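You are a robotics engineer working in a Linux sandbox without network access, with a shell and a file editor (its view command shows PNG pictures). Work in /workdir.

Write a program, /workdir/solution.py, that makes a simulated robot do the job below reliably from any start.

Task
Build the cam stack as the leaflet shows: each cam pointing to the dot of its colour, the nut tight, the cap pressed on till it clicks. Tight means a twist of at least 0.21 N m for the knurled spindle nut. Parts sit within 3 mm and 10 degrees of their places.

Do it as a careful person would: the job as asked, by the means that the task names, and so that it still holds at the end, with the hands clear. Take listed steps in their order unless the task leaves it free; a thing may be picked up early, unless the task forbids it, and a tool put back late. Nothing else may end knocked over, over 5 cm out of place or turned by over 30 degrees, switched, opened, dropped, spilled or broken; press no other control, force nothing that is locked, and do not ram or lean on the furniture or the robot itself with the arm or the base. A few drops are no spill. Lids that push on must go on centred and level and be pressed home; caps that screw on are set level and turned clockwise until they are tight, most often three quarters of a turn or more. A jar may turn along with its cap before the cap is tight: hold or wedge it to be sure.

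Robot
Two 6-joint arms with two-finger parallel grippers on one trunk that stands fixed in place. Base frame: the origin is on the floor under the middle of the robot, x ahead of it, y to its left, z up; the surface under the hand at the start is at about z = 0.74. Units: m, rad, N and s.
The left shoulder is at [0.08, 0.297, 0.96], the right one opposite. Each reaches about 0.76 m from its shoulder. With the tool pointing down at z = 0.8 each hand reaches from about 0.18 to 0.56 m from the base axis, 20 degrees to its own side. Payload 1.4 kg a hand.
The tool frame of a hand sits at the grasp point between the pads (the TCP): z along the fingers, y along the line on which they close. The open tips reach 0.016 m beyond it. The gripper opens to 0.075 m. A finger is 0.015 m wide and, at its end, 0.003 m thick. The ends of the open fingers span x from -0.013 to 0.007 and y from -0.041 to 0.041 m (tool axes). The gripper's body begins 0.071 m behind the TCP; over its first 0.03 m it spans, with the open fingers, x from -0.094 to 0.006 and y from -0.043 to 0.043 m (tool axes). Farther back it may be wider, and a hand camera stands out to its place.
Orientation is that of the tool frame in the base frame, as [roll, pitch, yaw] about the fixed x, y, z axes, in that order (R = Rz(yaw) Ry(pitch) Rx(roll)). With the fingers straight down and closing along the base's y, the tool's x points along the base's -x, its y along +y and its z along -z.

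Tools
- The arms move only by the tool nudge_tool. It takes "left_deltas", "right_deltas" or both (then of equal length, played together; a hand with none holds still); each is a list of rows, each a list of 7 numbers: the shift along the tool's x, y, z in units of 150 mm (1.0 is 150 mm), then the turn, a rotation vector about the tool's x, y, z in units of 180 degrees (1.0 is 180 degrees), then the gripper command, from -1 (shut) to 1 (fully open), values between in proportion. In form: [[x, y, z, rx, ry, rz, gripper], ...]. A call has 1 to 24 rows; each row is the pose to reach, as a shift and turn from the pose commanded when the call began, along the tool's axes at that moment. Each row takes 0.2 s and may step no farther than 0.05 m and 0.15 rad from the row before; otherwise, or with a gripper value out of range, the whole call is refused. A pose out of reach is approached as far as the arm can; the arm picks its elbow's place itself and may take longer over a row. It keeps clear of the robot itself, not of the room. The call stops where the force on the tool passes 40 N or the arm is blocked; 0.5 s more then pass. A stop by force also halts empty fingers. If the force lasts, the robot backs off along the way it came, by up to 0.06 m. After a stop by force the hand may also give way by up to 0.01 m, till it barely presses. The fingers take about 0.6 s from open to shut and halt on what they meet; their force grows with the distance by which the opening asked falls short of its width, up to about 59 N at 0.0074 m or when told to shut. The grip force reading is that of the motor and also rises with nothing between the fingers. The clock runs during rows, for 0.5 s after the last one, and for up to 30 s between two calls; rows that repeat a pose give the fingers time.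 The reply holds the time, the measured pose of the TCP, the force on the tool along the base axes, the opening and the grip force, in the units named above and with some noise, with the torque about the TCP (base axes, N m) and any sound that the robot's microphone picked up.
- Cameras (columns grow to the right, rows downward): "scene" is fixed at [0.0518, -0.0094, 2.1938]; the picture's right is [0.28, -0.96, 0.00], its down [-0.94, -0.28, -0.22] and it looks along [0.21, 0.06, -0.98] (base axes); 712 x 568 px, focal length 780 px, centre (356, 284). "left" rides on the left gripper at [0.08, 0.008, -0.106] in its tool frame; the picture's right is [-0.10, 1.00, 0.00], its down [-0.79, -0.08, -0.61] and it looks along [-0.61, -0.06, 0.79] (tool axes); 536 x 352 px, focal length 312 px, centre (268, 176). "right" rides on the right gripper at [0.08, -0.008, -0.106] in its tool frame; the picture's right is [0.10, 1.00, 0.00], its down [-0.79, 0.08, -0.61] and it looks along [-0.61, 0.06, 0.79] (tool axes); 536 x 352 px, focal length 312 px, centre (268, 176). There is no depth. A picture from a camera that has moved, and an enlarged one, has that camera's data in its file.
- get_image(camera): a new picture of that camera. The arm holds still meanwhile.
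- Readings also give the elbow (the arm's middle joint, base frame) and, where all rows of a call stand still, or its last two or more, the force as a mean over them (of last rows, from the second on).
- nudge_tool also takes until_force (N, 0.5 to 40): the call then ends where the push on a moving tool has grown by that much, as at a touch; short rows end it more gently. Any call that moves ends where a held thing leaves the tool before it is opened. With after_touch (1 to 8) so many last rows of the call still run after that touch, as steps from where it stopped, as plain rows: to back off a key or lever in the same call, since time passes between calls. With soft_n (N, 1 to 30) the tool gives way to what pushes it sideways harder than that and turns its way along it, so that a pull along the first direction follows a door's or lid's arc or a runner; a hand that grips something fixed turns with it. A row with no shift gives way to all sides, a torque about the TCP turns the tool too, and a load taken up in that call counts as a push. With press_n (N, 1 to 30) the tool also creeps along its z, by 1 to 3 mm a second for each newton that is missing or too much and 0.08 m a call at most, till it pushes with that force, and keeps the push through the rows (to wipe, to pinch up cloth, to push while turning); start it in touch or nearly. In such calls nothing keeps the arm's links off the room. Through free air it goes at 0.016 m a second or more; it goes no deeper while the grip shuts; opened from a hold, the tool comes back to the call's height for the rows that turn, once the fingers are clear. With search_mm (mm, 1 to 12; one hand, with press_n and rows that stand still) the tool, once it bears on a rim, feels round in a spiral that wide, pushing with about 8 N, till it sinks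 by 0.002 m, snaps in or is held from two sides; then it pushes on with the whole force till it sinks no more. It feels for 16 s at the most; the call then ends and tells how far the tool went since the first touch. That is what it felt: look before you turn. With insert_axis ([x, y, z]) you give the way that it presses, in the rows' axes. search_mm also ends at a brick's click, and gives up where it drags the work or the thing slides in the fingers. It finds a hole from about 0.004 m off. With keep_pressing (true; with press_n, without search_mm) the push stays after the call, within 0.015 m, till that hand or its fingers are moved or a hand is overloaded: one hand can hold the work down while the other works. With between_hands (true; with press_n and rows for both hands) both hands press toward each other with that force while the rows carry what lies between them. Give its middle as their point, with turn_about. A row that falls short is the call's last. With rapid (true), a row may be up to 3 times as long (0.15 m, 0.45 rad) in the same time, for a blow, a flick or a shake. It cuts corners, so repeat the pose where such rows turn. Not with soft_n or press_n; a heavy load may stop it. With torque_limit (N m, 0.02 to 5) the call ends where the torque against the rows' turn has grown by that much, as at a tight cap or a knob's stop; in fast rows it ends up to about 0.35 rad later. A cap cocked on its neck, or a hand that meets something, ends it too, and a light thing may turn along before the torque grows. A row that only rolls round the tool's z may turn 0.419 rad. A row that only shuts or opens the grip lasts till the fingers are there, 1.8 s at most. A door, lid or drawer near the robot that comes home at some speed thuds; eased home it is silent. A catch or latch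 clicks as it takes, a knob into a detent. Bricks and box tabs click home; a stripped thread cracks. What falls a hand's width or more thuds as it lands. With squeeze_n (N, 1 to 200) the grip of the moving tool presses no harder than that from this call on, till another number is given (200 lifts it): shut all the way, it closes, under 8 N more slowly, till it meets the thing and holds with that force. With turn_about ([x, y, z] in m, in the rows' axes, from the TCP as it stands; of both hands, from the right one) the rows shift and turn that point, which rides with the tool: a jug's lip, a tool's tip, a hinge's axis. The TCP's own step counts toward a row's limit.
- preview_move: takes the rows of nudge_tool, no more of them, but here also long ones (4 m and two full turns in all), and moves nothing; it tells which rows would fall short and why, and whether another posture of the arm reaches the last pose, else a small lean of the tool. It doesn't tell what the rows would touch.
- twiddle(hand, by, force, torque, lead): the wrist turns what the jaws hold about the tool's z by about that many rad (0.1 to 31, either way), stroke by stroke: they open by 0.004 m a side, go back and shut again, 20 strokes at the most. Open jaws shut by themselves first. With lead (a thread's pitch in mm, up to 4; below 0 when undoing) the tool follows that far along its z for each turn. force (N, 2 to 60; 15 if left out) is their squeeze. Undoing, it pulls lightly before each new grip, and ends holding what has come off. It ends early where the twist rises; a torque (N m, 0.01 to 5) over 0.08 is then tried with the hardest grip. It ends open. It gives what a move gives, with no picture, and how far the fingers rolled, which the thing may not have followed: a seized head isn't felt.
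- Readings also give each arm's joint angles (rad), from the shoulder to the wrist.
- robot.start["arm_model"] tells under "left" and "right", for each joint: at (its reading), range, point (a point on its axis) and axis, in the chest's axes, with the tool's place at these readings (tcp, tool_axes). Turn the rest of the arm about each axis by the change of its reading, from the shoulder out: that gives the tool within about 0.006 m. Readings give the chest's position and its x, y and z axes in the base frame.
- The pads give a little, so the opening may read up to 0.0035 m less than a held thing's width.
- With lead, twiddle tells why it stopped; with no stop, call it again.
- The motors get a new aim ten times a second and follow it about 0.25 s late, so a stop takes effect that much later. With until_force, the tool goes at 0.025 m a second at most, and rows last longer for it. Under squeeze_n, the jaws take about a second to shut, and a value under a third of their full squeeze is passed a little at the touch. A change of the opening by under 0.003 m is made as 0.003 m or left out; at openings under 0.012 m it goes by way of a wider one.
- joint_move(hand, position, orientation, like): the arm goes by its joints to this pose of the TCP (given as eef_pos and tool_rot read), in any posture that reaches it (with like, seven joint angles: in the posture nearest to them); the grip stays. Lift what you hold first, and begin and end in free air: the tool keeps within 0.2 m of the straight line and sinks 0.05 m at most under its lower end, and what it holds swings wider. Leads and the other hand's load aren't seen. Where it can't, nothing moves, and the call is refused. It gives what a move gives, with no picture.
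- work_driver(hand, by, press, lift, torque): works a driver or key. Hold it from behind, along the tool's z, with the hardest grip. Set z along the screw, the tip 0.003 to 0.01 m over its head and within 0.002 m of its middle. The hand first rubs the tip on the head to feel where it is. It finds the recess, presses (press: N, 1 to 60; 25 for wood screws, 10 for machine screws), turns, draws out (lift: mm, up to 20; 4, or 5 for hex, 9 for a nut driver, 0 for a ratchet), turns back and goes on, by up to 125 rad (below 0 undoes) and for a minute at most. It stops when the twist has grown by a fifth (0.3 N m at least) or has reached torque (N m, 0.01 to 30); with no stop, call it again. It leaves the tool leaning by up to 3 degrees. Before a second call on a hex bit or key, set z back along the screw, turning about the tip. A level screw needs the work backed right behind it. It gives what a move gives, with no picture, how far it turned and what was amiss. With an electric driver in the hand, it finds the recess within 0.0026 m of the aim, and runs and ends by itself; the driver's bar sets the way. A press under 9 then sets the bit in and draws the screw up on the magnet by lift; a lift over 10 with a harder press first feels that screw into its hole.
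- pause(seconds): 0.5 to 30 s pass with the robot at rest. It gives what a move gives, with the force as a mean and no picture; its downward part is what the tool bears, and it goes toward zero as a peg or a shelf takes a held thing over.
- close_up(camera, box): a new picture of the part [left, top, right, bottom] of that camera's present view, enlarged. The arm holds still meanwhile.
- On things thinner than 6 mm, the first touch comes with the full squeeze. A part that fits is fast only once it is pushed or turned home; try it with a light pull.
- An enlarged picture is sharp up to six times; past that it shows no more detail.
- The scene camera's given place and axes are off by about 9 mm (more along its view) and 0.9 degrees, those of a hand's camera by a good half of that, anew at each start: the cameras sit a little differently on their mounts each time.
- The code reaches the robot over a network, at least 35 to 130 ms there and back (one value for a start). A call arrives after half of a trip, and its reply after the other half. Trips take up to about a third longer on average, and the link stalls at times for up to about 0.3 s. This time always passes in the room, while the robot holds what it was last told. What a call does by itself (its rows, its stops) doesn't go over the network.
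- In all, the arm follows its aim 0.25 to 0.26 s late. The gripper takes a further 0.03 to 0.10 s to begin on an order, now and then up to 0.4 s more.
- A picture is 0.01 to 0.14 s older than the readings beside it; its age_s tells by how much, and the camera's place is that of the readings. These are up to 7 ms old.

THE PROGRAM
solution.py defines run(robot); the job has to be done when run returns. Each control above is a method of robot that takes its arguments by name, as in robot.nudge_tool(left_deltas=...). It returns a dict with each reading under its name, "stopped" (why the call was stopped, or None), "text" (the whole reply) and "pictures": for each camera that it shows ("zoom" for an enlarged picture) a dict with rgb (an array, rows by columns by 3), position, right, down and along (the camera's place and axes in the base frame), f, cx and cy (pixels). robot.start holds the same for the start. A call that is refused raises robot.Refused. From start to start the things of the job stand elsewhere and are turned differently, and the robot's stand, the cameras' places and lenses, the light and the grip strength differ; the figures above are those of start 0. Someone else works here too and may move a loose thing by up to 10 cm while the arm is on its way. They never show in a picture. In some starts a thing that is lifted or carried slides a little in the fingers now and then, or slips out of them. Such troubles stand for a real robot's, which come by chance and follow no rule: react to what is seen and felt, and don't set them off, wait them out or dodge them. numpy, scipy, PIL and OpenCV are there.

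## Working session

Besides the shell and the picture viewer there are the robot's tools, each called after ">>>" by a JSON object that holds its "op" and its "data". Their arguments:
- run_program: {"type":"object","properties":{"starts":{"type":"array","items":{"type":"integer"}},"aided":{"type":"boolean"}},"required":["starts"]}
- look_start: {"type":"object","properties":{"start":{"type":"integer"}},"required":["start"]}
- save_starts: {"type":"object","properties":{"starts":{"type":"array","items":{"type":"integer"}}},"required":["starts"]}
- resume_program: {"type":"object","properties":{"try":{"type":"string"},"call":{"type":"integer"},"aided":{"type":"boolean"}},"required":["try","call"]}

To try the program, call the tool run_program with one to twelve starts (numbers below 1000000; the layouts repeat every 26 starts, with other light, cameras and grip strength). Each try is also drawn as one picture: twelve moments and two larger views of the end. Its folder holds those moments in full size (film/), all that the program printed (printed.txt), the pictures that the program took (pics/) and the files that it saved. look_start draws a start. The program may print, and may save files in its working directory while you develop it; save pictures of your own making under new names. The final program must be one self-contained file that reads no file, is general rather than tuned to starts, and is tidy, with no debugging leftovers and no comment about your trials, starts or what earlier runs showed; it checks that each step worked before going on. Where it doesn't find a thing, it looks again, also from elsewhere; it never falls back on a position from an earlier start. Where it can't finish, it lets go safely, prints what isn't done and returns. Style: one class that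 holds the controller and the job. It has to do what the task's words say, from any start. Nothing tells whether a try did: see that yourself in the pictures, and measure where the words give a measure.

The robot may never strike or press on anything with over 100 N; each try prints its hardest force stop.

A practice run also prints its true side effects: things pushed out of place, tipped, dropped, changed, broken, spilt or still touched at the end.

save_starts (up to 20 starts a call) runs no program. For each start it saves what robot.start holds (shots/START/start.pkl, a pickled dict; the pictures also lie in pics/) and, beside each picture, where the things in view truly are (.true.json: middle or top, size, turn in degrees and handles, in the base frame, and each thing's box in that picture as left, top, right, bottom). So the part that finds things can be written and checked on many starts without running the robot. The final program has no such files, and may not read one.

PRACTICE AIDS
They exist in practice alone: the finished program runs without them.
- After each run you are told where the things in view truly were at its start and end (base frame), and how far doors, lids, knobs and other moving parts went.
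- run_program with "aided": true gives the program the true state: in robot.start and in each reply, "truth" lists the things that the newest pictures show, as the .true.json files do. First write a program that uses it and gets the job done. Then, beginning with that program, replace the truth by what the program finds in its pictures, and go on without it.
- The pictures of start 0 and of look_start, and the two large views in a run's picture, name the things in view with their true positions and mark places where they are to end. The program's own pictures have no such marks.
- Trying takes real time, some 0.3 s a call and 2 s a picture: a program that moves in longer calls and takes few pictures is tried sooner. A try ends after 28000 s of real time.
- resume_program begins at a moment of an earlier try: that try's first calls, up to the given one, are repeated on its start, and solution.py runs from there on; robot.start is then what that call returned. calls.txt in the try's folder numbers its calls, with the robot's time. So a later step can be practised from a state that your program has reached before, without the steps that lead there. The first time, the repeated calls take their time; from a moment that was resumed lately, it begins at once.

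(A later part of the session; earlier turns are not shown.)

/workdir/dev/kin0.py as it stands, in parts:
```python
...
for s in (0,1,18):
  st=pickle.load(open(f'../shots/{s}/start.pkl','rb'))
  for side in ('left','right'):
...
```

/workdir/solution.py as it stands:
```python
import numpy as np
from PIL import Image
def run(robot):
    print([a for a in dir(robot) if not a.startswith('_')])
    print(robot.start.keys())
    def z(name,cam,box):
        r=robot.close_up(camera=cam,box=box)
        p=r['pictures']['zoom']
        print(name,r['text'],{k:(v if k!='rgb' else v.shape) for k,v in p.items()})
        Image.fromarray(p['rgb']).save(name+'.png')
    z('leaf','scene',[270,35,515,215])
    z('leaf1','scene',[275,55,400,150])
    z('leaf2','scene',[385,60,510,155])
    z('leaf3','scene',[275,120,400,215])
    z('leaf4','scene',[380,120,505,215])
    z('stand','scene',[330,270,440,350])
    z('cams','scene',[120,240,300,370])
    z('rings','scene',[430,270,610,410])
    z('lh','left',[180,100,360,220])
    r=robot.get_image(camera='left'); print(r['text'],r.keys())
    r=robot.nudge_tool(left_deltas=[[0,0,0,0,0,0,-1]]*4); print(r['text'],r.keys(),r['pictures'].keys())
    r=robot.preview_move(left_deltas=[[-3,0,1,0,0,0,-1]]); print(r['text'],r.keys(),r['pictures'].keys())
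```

View /tmp/a.png

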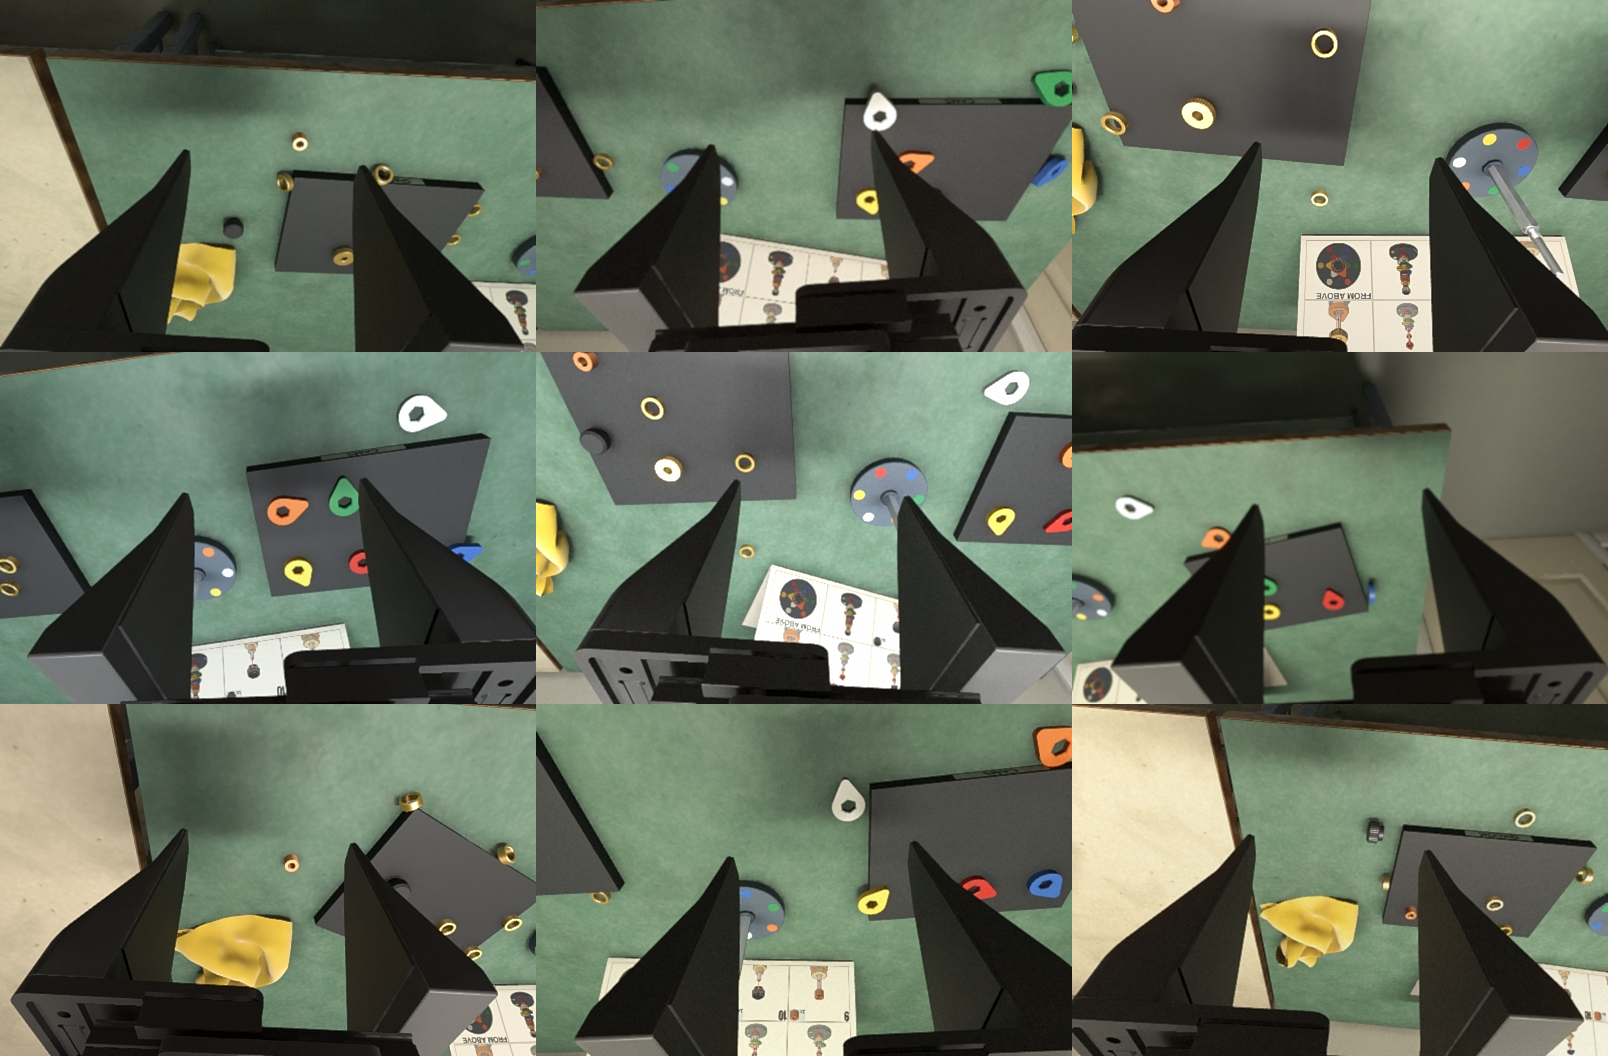

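```bash
cd /workdir/dev; cat > base0.py <<'E'
import numpy as np, pickle, time
from PIL import Image
from scipy.spatial.transform import Rotation as Rot
np.set_printoptions(precision=4,suppress=True,linewidth=200)
SG={'left':1,'right':-1}
def Rx(a): c,s=np.cos(a),np.sin(a); return np.array([[1,0,0],[0,c,-s],[0,s,c]])
def Ry(a): c,s=np.cos(a),np.sin(a); return np.array([[c,0,s],[0,1,0],[-s,0,c]])
def Rz(a): c,s=np.cos(a),np.sin(a); return np.array([[c,-s,0],[s,c,0],[0,0,1]])
DOWN=np.diag([-1.,1,-1])
def ori(az,tilt,roll=0): return Rz(az)@Ry(-tilt)@DOWN@Rz(roll)
LO=np.array([-2.583,-1.536,0.035,-1.536,0.035,-2.059]);HI=np.array([3.019,2.059,3.054,1.536,3.107,2.059])
def fk(side,q):
    s=SG[side]
    R=Rz(-s*q[0]); p=np.array([.06,.3*s,.96])+R@[.02,0,0]
    R=R@Ry(q[1]); p=p+R@[0,0,.264]
    R=R@Ry(q[2]-np.pi/2); p=p+R@[.245,0,.06]
    R=R@Ry(q[3]-np.pi/2); p=p+R@[0,0,-.074]
    R=R@Rx(s*(q[4]-np.pi/2))@Rz(s*q[5])@DOWN
    return p+R@[.044,0,.1663],R
def ik(side,p,R):
    s=SG[side]
    W=p-R@[.044,0,.1663]-np.array([.06,.3*s,.96])
    a=np.arctan2(W[1],W[0]); R1=Rz(-a); W=R1@W; M=R1@R@DOWN
    b=-np.arcsin(np.clip(M[1,2],-1,1)); ph=np.arctan2(M[0,2],M[2,2]); c=np.arctan2(M[1,0],M[1,1])
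    P=W-Ry(ph)@[0,0,-.074]-[.02,0,0]
    d=np.hypot(P[0],P[2]); L1=.264; L2=np.hypot(.245,.06)
    ce=(d*d-L1*L1-L2*L2)/(2*L1*L2)
    if abs(ce)>1: return None
    e=np.arccos(ce)
    q2=np.arctan2(P[0],P[2])-np.arctan2(L2*np.sin(e),L1+L2*np.cos(e))
    q4=e+np.arctan2(.06,.245)
    return np.array([-s*a,q2,q4,ph+np.pi-q2-q4,np.pi/2+s*b,s*c])
def margin(side,p,R):
    q=ik(side,np.array(p,float),R)
    if q is None: return -1
    return min((q-LO).min(),(HI-q).min(),q[2]-.24)
class Dev:
    def __init__(s,robot):
        s.r=robot; s.last=robot.start; s.g={'left':1.,'right':1.}; s.log=[]; s.n=0
    def pose(s,h):
        return np.array(s.last[h+'_eef_pos']),Rot.from_euler('xyz',s.last[h+'_tool_rot']).as_matrix()
    def q(s,h): return np.delete(s.last[h+'_joint angles'],2)
    def nudge(s,h,rows,**k):
        r=s.r.nudge_tool(**{h+'_deltas':[[float(x) for x in w] for w in rows]},**k); s.last=r
        s.log.append(('nudge',h,rows,k,{a:b for a,b in r.items() if a not in('pictures','truth')}))
        if r['stopped']: print('STOP',r['stopped'])
        return r
    def rel(s,h,dp,rv=(0,0,0),step=.03,hold=0,**k):
        """dp, rv in base axes"""
        p,R=s.pose(h); d=R.T@np.array(dp,float); w=R.T@np.array(rv,float)
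        n=int(max(1,np.ceil(np.linalg.norm(d)/step),np.ceil(np.linalg.norm(w)/.14)))
        if n+hold>24:
            s.rel(h,np.array(dp)/2,np.array(rv)/2,step,0,**k); return s.rel(h,np.array(dp)/2,np.array(rv)/2,step,hold,**k)
        rows=[[*(d*min(i,n)/n/.15),*(w*min(i,n)/n/np.pi),s.g[h]] for i in range(1,n+1+hold)]
        return s.nudge(h,rows,**k)
    def go(s,h,p1,R1,it=1,**k):
        for _ in range(it):
            p,R=s.pose(h)
            r=s.rel(h,np.array(p1)-p,Rot.from_matrix(R1@R.T).as_rotvec(),**k)
        return r
    def grip(s,h,w,n=4,**k):
        s.g[h]=float(np.clip(w/.075*2-1,-1,1))
        return s.nudge(h,[[0,0,0,0,0,0,s.g[h]]]*n,**k)
    def pic(s,cam,box=None,name=None):
        r=s.r.get_image(camera=cam) if box is None else s.r.close_up(camera=cam,box=[int(b) for b in box])
        p=r['pictures'][cam if box is None else 'zoom']
        s.log.append(('pic',cam,box,name,p,r.get('truth'),{a:b for a,b in s.last.items() if a not in('pictures','truth')}))
        if name: Image.fromarray(p['rgb']).save(name+'.png')
        return p
    def state(s,h,tag=''):
        p,R=s.pose(h); L=s.last
        print(tag,'t',L['time'],h,p,np.degrees(L[h+'_tool_rot']).round(1),'F',L[h+'_wrist_force'],'M',L[h+'_moment'],'w',L[h+'_gripper_width'],L[h+'_grasp_force'],'q',s.q(h))
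    def save(s): pickle.dump(s.log,open('log.pkl','wb'))
def proj(c,P):
    d=np.atleast_2d(P)-c['position']; z=d@c['along']
    return np.c_[c['cx']+c['f']*(d@c['right'])/z,c['cy']+c['f']*(d@c['down'])/z]
def truth(r,name):
    t=r['truth']
    if isinstance(t,dict): t=t.get('things',t)
    return [x for x in t if name in x['name']]
E
python3 - <<'E'
import sys; sys.path.insert(0,'/workdir/dev')
from base0 import *
st=pickle.load(open('/workdir/shots/0/start.pkl','rb'))
for h in SG:
    q=np.delete(st[h+'_joint angles'],2); p,R=fk(h,q); print(p,st[h+'_eef_pos'],Rot.from_matrix(R).as_euler('xyz'),st[h+'_tool_rot'],ik(h,p,R)-q)
    q=np.array([.3,.5,1.2,.7,1.1,-.8]); print(ik(h,*fk(h,q))-q)
# azimuth range at stand positions
for xy in [(.36,0),(.40,0),(.45,0),(.5,0),(.55,0),(.6,0)]:
  for tilt in (0,15,30,45):
    ok=[az for az in range(-180,180,5) if all(margin('left',[*xy,z],ori(np.radians(az),np.radians(tilt)))>.08 for z in (.85,.93))]
    ok2=[az for az in range(-180,180,5) if all(margin('left',[*xy,z],ori(np.radians(az),np.radians(tilt)))>.08 for z in (.85,.88))]
    print(xy,tilt,(min(ok),max(ok),len(ok)) if ok else None,(min(ok2),max(ok2),len(ok2)) if ok2 else None)
E
cat > e1.py <<'E'
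def run(robot):
    d=Dev(robot); print(type(robot.start['truth']))
    S=np.array(truth(robot.start,'stand')[0]['centre']); print(S)
    h='left'; az=np.arctan2(S[1]-.3,S[0]-.06); u=np.array([np.cos(az),np.sin(az),0])
    P=np.array([S[0],S[1],.96])-.06*u
    R=ori(az,np.radians(30))
    for i in range(4):
        d.go(h,P,R); d.state(h,'go'); print('  err',(d.pose(h)[0]-P)*1000,np.degrees(Rot.from_matrix(d.pose(h)[1]@R.T).as_rotvec()))
    d.pic(h,name='a0')
    for ax in range(3):
        for sg,n in ((1,8),(-1,12),(1,4)):
            out=[]
            for i in range(n):
                p0=d.pose(h)[0]; d.rel(h,np.eye(3)[ax]*sg*.001); out.append(np.round((d.pose(h)[0]-p0)*1000,1).tolist())
            print('ax',ax,sg,out); d.state(h)
    d.pic(h,name='a1')
    P=np.array([S[0],S[1],.86])-.05*u
    d.go(h,P,ori(az,np.radians(45)),it=3); d.state(h)
    c=d.pic(h,name='a2')
    for i,z in enumerate((.76,.80,.86,.90)):
        uv=proj(c,[S[0],S[1],z])[0]; print(uv)
        uv=np.clip(uv,[90,60],[446,292])
        d.pic(h,[uv[0]-90,uv[1]-59,uv[0]+90,uv[1]+59],name=f'b{i}')
    d.save()
E
cat base0.py e1.py > ../solution.py
```

```text
[0.2958 0.2634 1.0187] [0.2952, 0.2635, 1.0182] [-3.1411  0.0056  3.1376] [-3.142, 0.003, 3.138] [ 0. -0.  0. -0.  0.  0.]
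[ 0. -0.  0. -0.  0.  0.]
[ 0.296  -0.4095  0.966 ] [0.2964, -0.4094, 0.966] [-3.1385 -0.0123  3.1326] [-3.14, -0.012, 3.133] [ 0. -0.  0. -0.  0.  0.]
[ 0. -0.  0. -0.  0.  0.]
(0.36, 0) 0 (-160, 70, 38) (-160, 70, 47)
(0.36, 0) 15 (-155, 65, 45) (-155, 65, 45)
(0.36, 0) 30 (-135, 45, 37) (-145, 55, 41)
(0.36, 0) 45 (-130, 40, 35) (-140, 50, 39)
(0.4, 0) 0 (-155, 75, 16) (-155, 75, 47)
(0.4, 0) 15 (-135, 50, 38) (-150, 70, 45)
(0.4, 0) 30 (-125, 45, 35) (-140, 55, 40)
(0.4, 0) 45 (-125, 40, 34) (-130, 50, 37)
(0.45, 0) 0 None (-155, 80, 16)
(0.45, 0) 15 (-95, 20, 24) (-130, 55, 38)
(0.45, 0) 30 (-110, 35, 30) (-125, 50, 36)
(0.45, 0) 45 (-115, 40, 32) (-120, 45, 34)
(0.5, 0) 0 None None
(0.5, 0) 15 None None
(0.5, 0) 30 (-90, 20, 23) (-105, 35, 29)
(0.5, 0) 45 (-100, 35, 28) (-110, 40, 31)
(0.55, 0) 0 None None
(0.55, 0) 15 None None
(0.55, 0) 30 (-45, -20, 6) (-70, 5, 16)
(0.55, 0) 45 (-85, 20, 22) (-90, 30, 25)
(0.6, 0) 0 None None
(0.6, 0) 15 None None
(0.6, 0) 30 None None
(0.6, 0) 45 (-60, 5, 14) (-70, 10, 17)
```

>>> {"op": "run_program", "data": {"starts": [13], "aided": true}}

```text
start 13: the program ran to its end; ended at 69 s after 86 calls; force stops 0; side effects: none; picture: runs/004_start13/film.png
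truly, at the start (base frame, m): spindle stand middle [0.45, -0.004, 0.826], turned -124.0 degrees; red cam middle [0.587, 0.15, 0.744], turned -157.0 degrees; brass spacer ring middle [0.463, -0.283, 0.762], turned 96.0 degrees; white cam middle [0.465, 0.141, 0.762], turned -34.0 degrees; brass spacer ring middle [0.317, -0.418, 0.744], turned 48.0 degrees; green cam middle [0.448, 0.379, 0.762], turned -68.0 degrees; brass spacer ring middle [0.506, -0.424, 0.762], turned -97.0 degrees; yellow cam middle [0.545, 0.288, 0.762], turned 42.0 degrees; brass spacer ring middle [0.542, -0.152, 0.744], turned -124.0 degrees; blue cam middle [0.52, 0.36, 0.762], turned -141.0 degrees; brass spacer ring middle [0.46, -0.445, 0.762], turned -107.0 degrees; orange cam middle [0.322, 0.314, 0.744], turned -157.0 degrees; bronze bearing sleeve middle [0.456, -0.39, 0.765], turned -112.0 degrees; knurled spindle nut middle [0.503, -0.369, 0.765], turned -94.0 degrees; black spindle cap middle [0.382, -0.305, 0.769], turned 61.0 degrees; black parts board middle [0.494, 0.281, 0.749], turned -75.0 degrees
truly, at the end (base frame, m): spindle stand middle [0.45, -0.004, 0.826], turned -124.0 degrees; red cam middle [0.587, 0.15, 0.744], turned -157.0 degrees; brass spacer ring middle [0.463, -0.283, 0.762], turned 96.0 degrees; brass spacer ring middle [0.317, -0.418, 0.744], turned 48.0 degrees; green cam middle [0.448, 0.379, 0.762], turned -68.0 degrees; brass spacer ring middle [0.506, -0.424, 0.762], turned -97.0 degrees; yellow cam middle [0.545, 0.288, 0.762], turned 42.0 degrees; brass spacer ring middle [0.542, -0.152, 0.744], turned -124.0 degrees; blue cam middle [0.52, 0.36, 0.762], turned -141.0 degrees; brass spacer ring middle [0.46, -0.445, 0.762], turned -107.0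 degrees; bronze bearing sleeve middle [0.456, -0.39, 0.765], turned -112.0 degrees; knurled spindle nut middle [0.503, -0.369, 0.765], turned -94.0 degrees; black spindle cap middle [0.382, -0.305, 0.769], turned 61.0 degrees; black parts board middle [0.494, 0.281, 0.749], turned -75.0 degrees; black parts board middle [0.465, -0.335, 0.749], turned -94.0 degrees; cam stack leaflet middle [0.785, -0.036, 0.873], turned -94.0 degrees
, [-0.3, 0.2, -0.5], [-0.7, 0.3, -1.2], [-2.3, 0.0, -2.0]]
 t 22.5 left [0.4062 0.0282 0.9571] [179.7  30.2 141.8] F [5.5, -2.7, 2.0] M [0.07, 0.07, -0.06] w 0.075 0.1 q [0.667 0.333 1.567 0.716 1.576 0.   ]
ax 0 1 [[-0.3, -0.1, -0.3], [-0.1, 0.0, 0.0], [0.1, 0.1, -0.1], [0.2, 0.2, 0.0]]
 t 25.8 left [0.4061 0.0284 0.9567] [179.8  30.1 141.8] F [1.3, -0.5, -0.9] M [0.01, 0.05, -0.04] w 0.075 0.1 q [0.667 0.333 1.567 0.716 1.576 0.   ]
ax 1 1 [[0.1, 0.1, 0.0], [0.8, 0.7, 0.0], [0.1, 0.3, 0.1], [0.1, 0.2, -0.1], [-0.1, 0.4, 0.0], [0.0, 0.0, 0.0], [0.1, 0.3, 0.0], [0.1, 1.3, -1.0]]
 t 32.2 left [0.4073 0.0317 0.9557] [179.8  29.9 142.1] F [5.2, -4.9, 2.5] M [0.05, 0.06, 0.08] w 0.075 0.0 q [ 0.66   0.332  1.573  0.716  1.574 -0.002]
ax 1 -1 [[0.0, 0.1, 0.0], [0.0, -0.1, 0.0], [-0.1, -0.1, -0.1], [-0.2, -0.2, 0.0], [-0.3, -0.5, 0.1], [-0.1, -0.2, -0.1], [-0.5, -0.4, 0.0], [-0.2, -0.4, 0.0], [0.0, -0.1, 0.1], [0.0, -0.2, 0.2], [-0.5, -0.9, -0.1], [-0.1, -0.3, 0.1]]
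 t 42.0 left [0.4053 0.0284 0.9559] [179.8  29.9 141.8] F [-4.3, 4.8, -2.9] M [-0.01, 0.03, -0.07] w 0.075 0.0 q [0.668 0.333 1.571 0.716 1.576 0.002]
ax 1 1 [[0.0, -0.1, 0.1], [0.1, 0.0, 0.1], [0.2, 0.2, 0.0], [0.2, 0.3, 0.1]]
 t 45.2 left [0.4058 0.0288 0.9562] [179.8  30.  141.9] F [-2.1, 1.4, -1.3] M [-0.02, 0.02, -0.04] w 0.075 0.1 q [0.667 0.333 1.571 0.716 1.576 0.   ]
ax 2 1 [[-0.1, -0.2, 0.1], [0.3, 0.1, 0.0], [-0.1, -0.2, 0.1], [0.0, -0.1, 0.1], [0.6, 0.0, 1.1], [-0.3, 0.2, 0.0], [0.5, -0.7, 1.7], [-0.3, 0.5, 0.1]]
 t 51.7 left [0.4064 0.0284 0.9594] [179.8  30.1 141.8] F [-3.7, 3.7, -4.2] M [-0.04, -0.09, 0.02] w 0.075 0.1 q [0.667 0.333 1.559 0.726 1.576 0.   ]
ax 2 -1 [[0.5, -0.3, 1.1], [-0.1, -0.2, 0.1], [0.2, 0.2, 0.1], [-0.2, -0.3, 0.0], [0.2, 0.2, 0.0], [0.1, 0.1, 0.0], [0.0, 0.0, -0.1], [-0.1, -0.2, 0.0], [0.2, 0.0, 0.0], [0.5, -0.3, -0.1], [-0.3, -0.2, -0.6], [-0.1, 0.0, -1.0]]
 t 61.6 left [0.4073 0.0274 0.9589] [179.8  30.5 141.8] F [2.7, -1.6, 2.4] M [0.04, 0.1, -0.01] w 0.075 0.2 q [0.667 0.332 1.564 0.712 1.576 0.002]
ax 2 1 [[0.0, 0.0, -0.1], [-0.1, 0.0, 0.0], [-0.2, -0.2, 0.0], [0.1, 0.1, 0.0]]
 t 64.9 left [0.4071 0.0273 0.9588] [179.8  30.5 141.8] F [0.2, 0.2, 0.2] M [-0.04, -0.01, -0.05] w 0.075 0.0 q [0.668 0.332 1.564 0.712 1.576 0.002]
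 t 68.2 left [0.4163 0.0232 0.8661] [179.6  47.3 141.9] F [-1.2, -0.4, 2.4] M [-0.06, -0.06, 0.07] w 0.075 0.1 q [ 0.663  0.314  2.133 -0.131  1.576 -0.002]
[259.1095   1.2751]
[264.0746  66.1784]
[271.8998 168.4677]
[277.3864 240.1884]
```

```bash
cd /workdir/runs/004_start13; head -16 printed.txt; cat > /workdir/dev/mont.py <<'E'
import sys
from PIL import Image
def mont(files,cols,out,scale=1):
    ims=[Image.open(f).convert('RGB') if isinstance(f,str) else Image.fromarray(f) for f in files]
    ims=[i.resize((int(i.width*scale),int(i.height*scale)),Image.LANCZOS) if scale!=1 else i for i in ims]
    w=max(i.width for i in ims);h=max(i.height for i in ims)
    W=Image.new('RGB',(w*cols,h*((len(ims)+cols-1)//cols)))
    for k,i in enumerate(ims): W.paste(i,((k%cols)*w,(k//cols)*h))
    W.save(out)
if __name__=='__main__':
    mont(sys.argv[3:],int(sys.argv[1]),'/tmp/a.png',float(sys.argv[2]))
E
python3 /workdir/dev/mont.py 3 1 a0.png a2.png b0.png b1.png b2.png b3.png
```

```text
<class 'list'>
[ 0.45  -0.004  0.826]
go t 3.6 left [0.3936 0.0401 0.9571] [-179.1   28.4  142.3] F [-5.7, 5.0, -1.4] M [0.07, 0.09, -0.05] w 0.075 0.2 q [ 0.654  0.291  1.611  0.742  1.553 -0.002]
  err [-9.0781  7.2132 -2.9   ] [ 0.3881  1.7728 -0.1769]
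go t 4.4 left [0.4041 0.0329 0.9614] [179.9  30.2 142. ] F [-5.7, 6.3, -2.9] M [0.04, 0.14, -0.06] w 0.075 0.1 q [ 0.661  0.312  1.578  0.724  1.571 -0.002]
  err [1.4219 0.0132 1.4   ] [-0.0577 -0.2022 -0.0393]
go t 5.2 left [0.4054 0.0314 0.9618] [179.6  30.6 141.9] F [-3.2, 4.7, -1.3] M [0.05, 0.08, -0.11] w 0.075 0.0 q [ 0.663  0.314  1.576  0.717  1.576 -0.002]
  err [ 2.7219 -1.4868  1.8   ] [-0.11   -0.6704  0.0482]
go t 6.0 left [0.4054 0.0309 0.9619] [179.7  30.7 141.9] F [-4.4, 3.4, -0.8] M [0.02, -0.01, -0.05] w 0.075 0.1 q [ 0.663  0.314  1.576  0.716  1.574 -0.002]
  err [ 2.7219 -1.9868  1.9   ] [-0.2586 -0.6997 -0.0094]
ax 0 1 [[0.0, 0.0, 0.1], [0.2, 0.0, 0.0], [0.4, -0.1, -1.8], [0.7, 0.3, -0.6], [1.6, -1.3, 0.5], [0.5, 0.5, -0.4], [1.5, -0.8, 0.9], [0.5, -0.2, -0.4]]
 t 12.8 left [0.4108 0.0293 0.9602] [179.7  30.7 142.1] F [-6.8, 5.1, -3.3] M [0.0, -0.01, 0.05] w 0.075 0.0 q [ 0.658  0.335  1.555  0.716  1.574 -0.003]
ax 0 -1 [[0.1, -0.1, 0.1], [-0.2, -0.3, 0.1], [-0.2, -0.2, 0.4], [-0.1, -0.2, 0.0], [-0.2, -0.3, 0.1], [-0.2, 0.0, -0.2], [-0.3, -0.4, 0.0], [-0.1, -0.1, 0.1], [-0.1, 0.0, 0.0], [-0.3, 0.2, -0.5], [-0.7, 0.3, -1.2], [-2.3, 0.0, -2.0]]
 t 22.5 left [0.4062 0.0282 0.9571] [179.7  30.2 141.8] F [5.5, -2.7, 2.0] M [0.07, 0.07, -0.06] w 0.075 0.1 q [0.667 0.333 1.567 0.716 1.576 0.   ]
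ax 0 1 [[-0.3, -0.1, -0.3], [-0.1, 0.0, 0.0], [0.1, 0.1, -0.1], [0.2, 0.2, 0.0]]
 t 25.8 left [0.4061 0.0284 0.9567] [179.8  30.1 141.8] F [1.3, -0.5, -0.9] M [0.01, 0.05, -0.04] w 0.075 0.1 q [0.667 0.333 1.567 0.716 1.576 0.   ]
```

View /tmp/a.png

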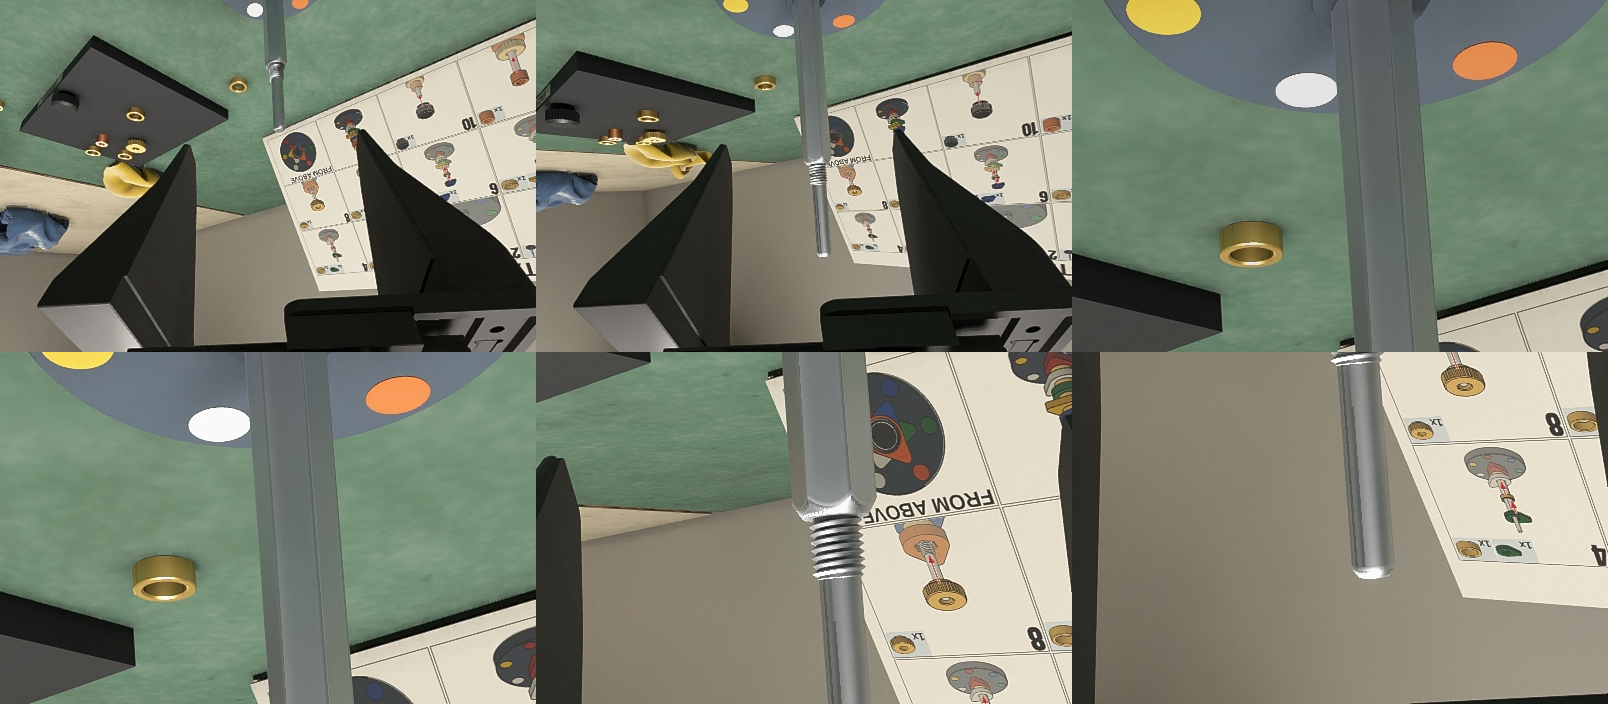

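```bash
cd /workdir/dev; cat > top.py <<'E'
from base0 import *
import cv2,json
from mont import mont
ims=[]
for s in range(26):
    st=pickle.load(open(f'../shots/{s}/start.pkl','rb')); c=st['pictures']['scene']
    T=json.load(open(f'../shots/{s}/pics/000_scene.true.json'))['things']
    X,Y=np.meshgrid(np.linspace(.85,.15,280),np.linspace(.6,-.6,480),indexing='ij')
    uv=proj(c,np.c_[X.ravel(),Y.ravel(),np.full(X.size,.745)]).astype(np.float32).reshape(280,480,2)
    im=cv2.remap(c['rgb'],uv[...,0],uv[...,1],cv2.INTER_LINEAR)
    for x in (.3,.4,.5,.6): im[int((.85-x)*400),::4]=255
    im[::4,240]=255
    for t in T:
        cv2.circle(im,(int((.6-t['centre'][1])*400),int((.85-t['centre'][0])*400)),2,(255,0,255),-1)
    cv2.putText(im,str(s),(5,20),0,.7,(255,255,255),2)
    ims.append(im)
mont(ims,4,'/tmp/a.png')
E
python3 top.py
cat > e2.py <<'E'
def run(robot):
    d=Dev(robot)
    S=np.array(truth(robot.start,'stand')[0]['centre']); print(S)
    h='left'; az=np.arctan2(S[1]-.3,S[0]-.06); u=np.array([np.cos(az),np.sin(az),0])
    R=ori(az,np.radians(40))
    d.go(h,np.array([S[0],S[1],.93])-.07*u,R,it=2)
    d.go(h,np.array([S[0],S[1],.81])-.07*u,R,it=2); d.pic(h,name='a0')
    d.go(h,np.array([S[0],S[1],.81]),R,it=2,step=.01); d.state(h); d.pic(h,name='a1')
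    d.grip(h,0,squeeze_n=40); d.state(h,'grip'); d.pic(h,name='a2')
    for i in range(4):
        d.rel(h,-u*.012,step=.004,hold=3); d.state(h,'drag'); d.pic('scene'); print(truth(d.log[-1][5] and {'truth':d.log[-1][5]},'stand'))
    d.pic(h,name='a3')
    for i in range(4):
        d.rel(h,[0,0,.012],step=.004,hold=3); d.state(h,'lift'); print(d.last['left_mean force']); d.pic('scene'); print(truth(d.log[-1][5] and {'truth':d.log[-1][5]},'stand'))
    d.pic(h,name='a4')
    d.rel(h,-u*.04,step=.01); d.state(h)
    d.rel(h,[0,0,-.048],step=.004); d.state(h)
    d.grip(h,.075); d.rel(h,-u*.07); d.pic(h,name='a5')
    d.save()
E
cat base0.py e2.py > ../solution.py
```

```text
(no output)
```

View /tmp/a.png

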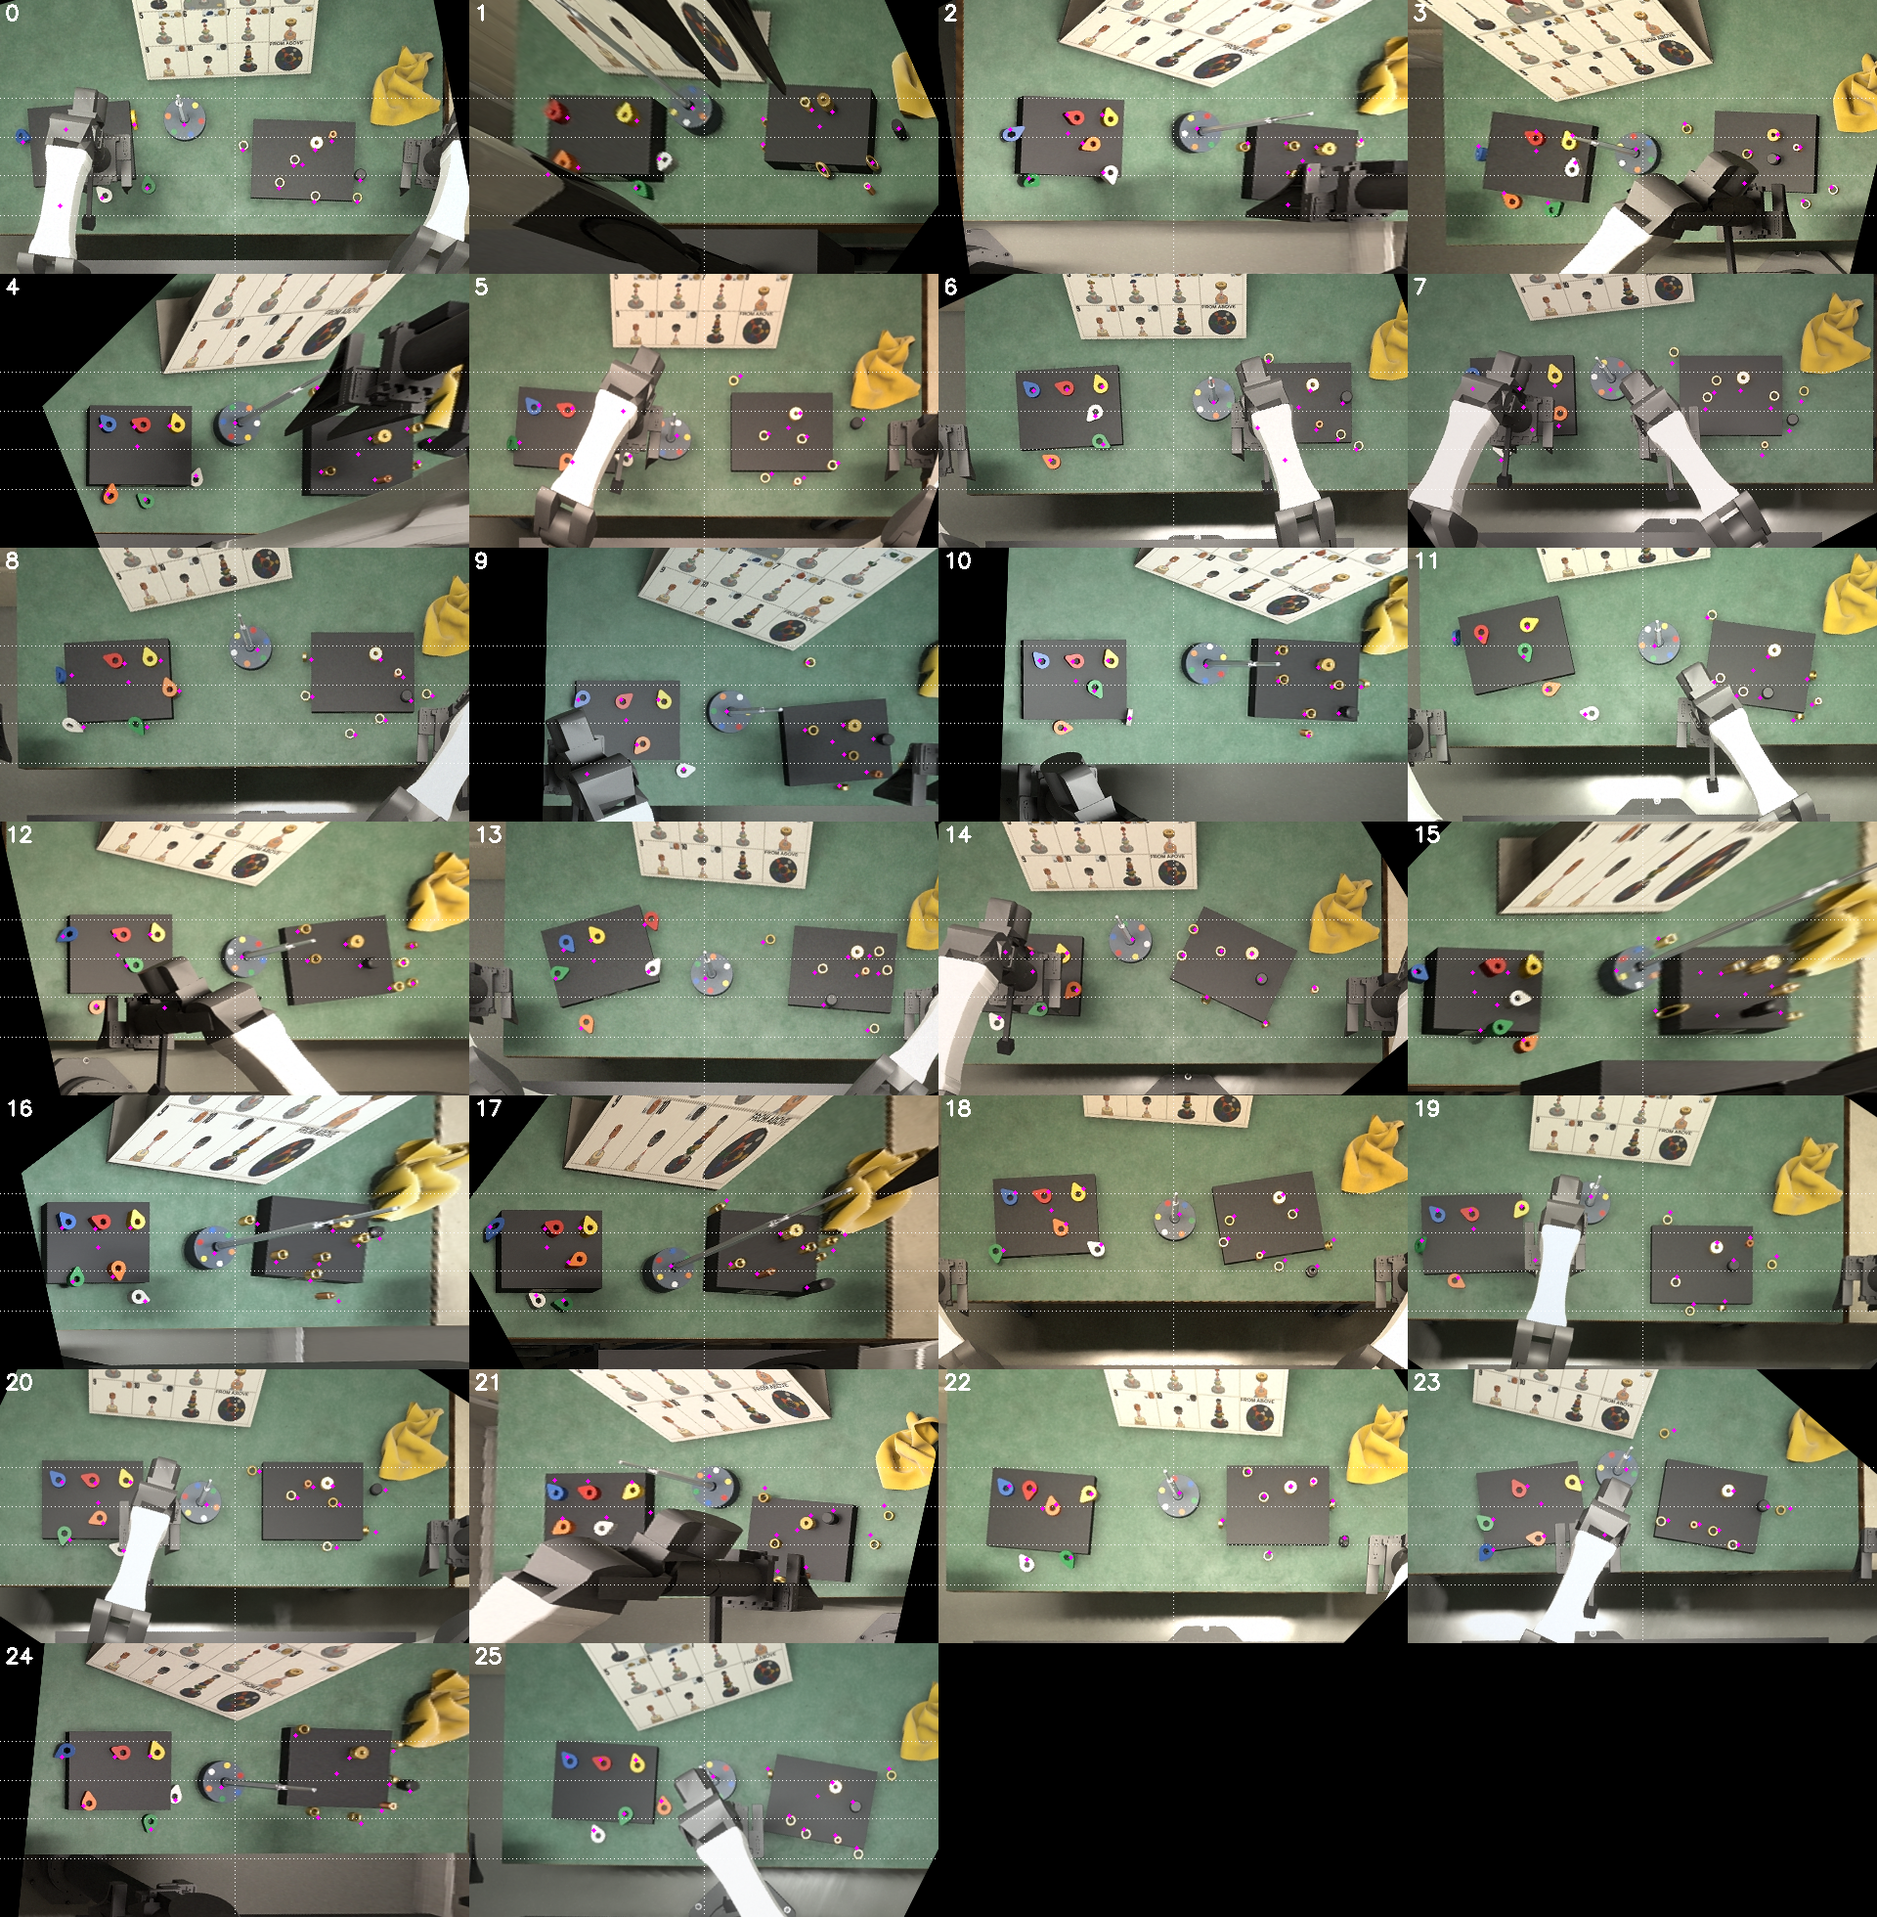

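>>> {"op": "run_program", "data": {"starts": [18], "aided": true}}

```text
start 18: the program ran to its end; ended at 37 s after 33 calls; force stops 0; side effects: none; picture: runs/005_start18/film.png
truly, at the start (base frame, m): spindle stand middle [0.547, -0.017, 0.826], turned 84.0 degrees; red cam middle [0.603, 0.319, 0.762], turned 73.0 degrees; brass spacer ring middle [0.484, -0.141, 0.762], turned -84.0 degrees; white cam middle [0.469, 0.183, 0.762], turned 53.0 degrees; brass spacer ring middle [0.481, -0.412, 0.752], turned -153.0 degrees; green cam middle [0.454, 0.433, 0.762], turned -173.0 degrees; brass spacer ring middle [0.557, -0.316, 0.762], turned -89.0 degrees; yellow cam middle [0.612, 0.229, 0.762], turned 22.0 degrees; brass spacer ring middle [0.54, -0.156, 0.762], turned -177.0 degrees; blue cam middle [0.601, 0.403, 0.762], turned 47.0 degrees; brass spacer ring middle [0.429, -0.285, 0.744], turned -152.0 degrees; orange cam middle [0.522, 0.274, 0.762], turned 37.0 degrees; bronze bearing sleeve middle [0.45, -0.231, 0.765], turned 144.0 degrees; knurled spindle nut middle [0.597, -0.281, 0.765], turned -81.0 degrees; black spindle cap middle [0.415, -0.369, 0.751], turned 112.0 degrees; black parts board middle [0.555, 0.31, 0.749], turned -87.0 degrees
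truly, at the end (base frame, m): spindle stand middle [0.474, 0.027, 0.826], turned 87.0 degrees; red cam middle [0.603, 0.319, 0.762], turned 73.0 degrees; brass spacer ring middle [0.484, -0.141, 0.762], turned -84.0 degrees; white cam middle [0.469, 0.183, 0.762], turned 53.0 degrees; brass spacer ring middle [0.481, -0.412, 0.752], turned -153.0 degrees; green cam middle [0.454, 0.433, 0.762], turned -173.0 degrees; brass spacer ring middle [0.557, -0.316, 0.762], turned -89.0 degrees; yellow cam middle [0.612, 0.229, 0.762], turned 22.0 degrees; brass spacer ring middle [0.54, -0.156, 0.762], turned -177.0 degrees; blue cam middle [0.601, 0.403, 0.762], turned 47.0 degrees; brass spacer ring middle [0.429, -0.285, 0.744], turned -152.0 degrees; orange cam middle [0.522, 0.274, 0.762], turned 37.0 degrees; bronze bearing sleeve middle [0.45, -0.231, 0.765], turned 144.0 degrees; knurled spindle nut middle [0.597, -0.281, 0.765], turned -81.0 degrees; black spindle cap middle [0.415, -0.369, 0.751], turned 112.0 degrees; black parts board middle [0.555, 0.31, 0.749], turned -87.0 degrees
 145.2] F [11.3, -7.4, 0.1] M [0.48, 0.16, -0.07] w 0.0389 34.4 q [ 0.583  0.869  1.407  0.127  1.597 -0.017]
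[{'name': 'spindle stand', 'centre': [0.547, -0.01, 0.83], 'size': [0.107, 0.107, 0.172], 'yaw': 85.0, 'tilt': 6, 'foot_top_z': [0.738, 0.921]}]
drag t 19.1 left [ 0.5312 -0.0056  0.8097] [178.1  41.4 145.3] F [10.4, -7.3, -0.2] M [0.54, 0.19, -0.08] w 0.0389 34.5 q [ 0.583  0.826  1.482  0.112  1.588 -0.017]
[{'name': 'spindle stand', 'centre': [0.535, -0.003, 0.829], 'size': [0.107, 0.107, 0.172], 'yaw': 85.0, 'tilt': 5, 'foot_top_z': [0.739, 0.92]}]
drag t 21.1 left [0.5218 0.0002 0.8096] [178.3  41.6 145.4] F [11.1, -6.5, -0.3] M [0.47, 0.17, -0.06] w 0.0389 34.2 q [ 0.581  0.785  1.557  0.072  1.587 -0.017]
[{'name': 'spindle stand', 'centre': [0.526, 0.003, 0.829], 'size': [0.107, 0.107, 0.172], 'yaw': 85.0, 'tilt': 6, 'foot_top_z': [0.738, 0.92]}]
lift t 23.2 left [0.5196 0.0013 0.8101] [178.4  41.  145.4] F [8.4, -6.7, -3.6] M [0.22, -0.3, -0.08] w 0.0389 34.6 q [ 0.581  0.78   1.559  0.086  1.585 -0.016]
[8.64, -5.99, -4.24]
[{'name': 'spindle stand', 'centre': [0.524, 0.004, 0.829], 'size': [0.107, 0.107, 0.172], 'yaw': 85.0, 'tilt': 6, 'foot_top_z': [0.738, 0.92]}]
lift t 25.1 left [0.5124 0.0062 0.8109] [178.6  38.9 145.6] F [7.2, -4.6, -5.3] M [0.21, -0.29, -0.08] w 0.0389 35.4 q [ 0.581  0.768  1.559  0.136  1.583 -0.014]
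[6.51, -4.66, -5.58]
[{'name': 'spindle stand', 'centre': [0.52, 0.007, 0.829], 'size': [0.107, 0.107, 0.172], 'yaw': 83.0, 'tilt': 6, 'foot_top_z': [0.738, 0.92]}]
lift t 27.1 left [0.5042 0.0121 0.8121] [178.8  36.4 145.8] F [3.0, -2.0, -7.3] M [0.18, -0.33, -0.07] w 0.039 34.8 q [ 0.579  0.754  1.559  0.194  1.583 -0.014]
[2.62, -2.09, -8.12]
[{'name': 'spindle stand', 'centre': [0.514, 0.01, 0.829], 'size': [0.107, 0.107, 0.172], 'yaw': 82.0, 'tilt': 6, 'foot_top_z': [0.738, 0.92]}]
lift t 29.0 left [0.4969 0.0167 0.8133] [178.9  34.2 146. ] F [0.5, -1.2, -9.6] M [0.19, -0.32, -0.07] w 0.039 35.2 q [ 0.579  0.744  1.552  0.25   1.581 -0.012]
[0.74, -1.09, -9.84]
[{'name': 'spindle stand', 'centre': [0.51, 0.013, 0.83], 'size': [0.107, 0.107, 0.172], 'yaw': 80.0, 'tilt': 6, 'foot_top_z': [0.738, 0.921]}]
 t 30.8 left [0.4589 0.042  0.8144] [179.1  31.7 146.1] F [7.4, -5.4, -7.5] M [0.23, -0.11, -0.13] w 0.039 35.2 q [ 0.579  0.614  1.754  0.218  1.58  -0.012]
 t 34.0 left [0.4708 0.0326 0.8111] [179.   36.2 146. ] F [-4.6, 2.0, 5.8] M [0.58, -0.12, 0.09] w 0.0389 34.5 q [ 0.581  0.63   1.782  0.098  1.581 -0.009]
```

```bash
cd /workdir/runs/005_start18; head -8 printed.txt; python3 /workdir/dev/mont.py 3 1 a0.png a1.png a2.png a3.png a4.png a5.png
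```

```text
[ 0.547 -0.017  0.826]
 t 10.3 left [ 0.5486 -0.0184  0.812 ] [179.9  40.  146.8] F [-8.9, 6.0, 1.5] M [0.03, -0.13, -0.03] w 0.075 0.0 q [0.578 0.915 1.29  0.239 1.573 0.   ]
grip t 13.1 left [ 0.5474 -0.0159  0.8098] [177.7  39.1 145.3] F [-4.4, 3.1, 2.2] M [0.39, -0.4, 0.03] w 0.0389 35.0 q [ 0.583  0.92   1.283  0.257  1.597 -0.017]
drag t 15.3 left [ 0.5462 -0.0147  0.8096] [177.7  40.1 145.3] F [7.1, -5.4, 2.1] M [0.48, -0.35, 0.02] w 0.0389 35.1 q [ 0.583  0.902  1.326  0.213  1.597 -0.017]
[{'name': 'spindle stand', 'centre': [0.55, -0.012, 0.829], 'size': [0.107, 0.107, 0.172], 'yaw': 86.0, 'tilt': 4, 'foot_top_z': [0.738, 0.92]}]
drag t 17.2 left [ 0.5435 -0.013   0.8101] [177.6  42.2 145.2] F [11.3, -7.4, 0.1] M [0.48, 0.16, -0.07] w 0.0389 34.4 q [ 0.583  0.869  1.407  0.127  1.597 -0.017]
[{'name': 'spindle stand', 'centre': [0.547, -0.01, 0.83], 'size': [0.107, 0.107, 0.172], 'yaw': 85.0, 'tilt': 6, 'foot_top_z': [0.738, 0.921]}]
drag t 19.1 left [ 0.5312 -0.0056  0.8097] [178.1  41.4 145.3] F [10.4, -7.3, -0.2] M [0.54, 0.19, -0.08] w 0.0389 34.5 q [ 0.583  0.826  1.482  0.112  1.588 -0.017]
```

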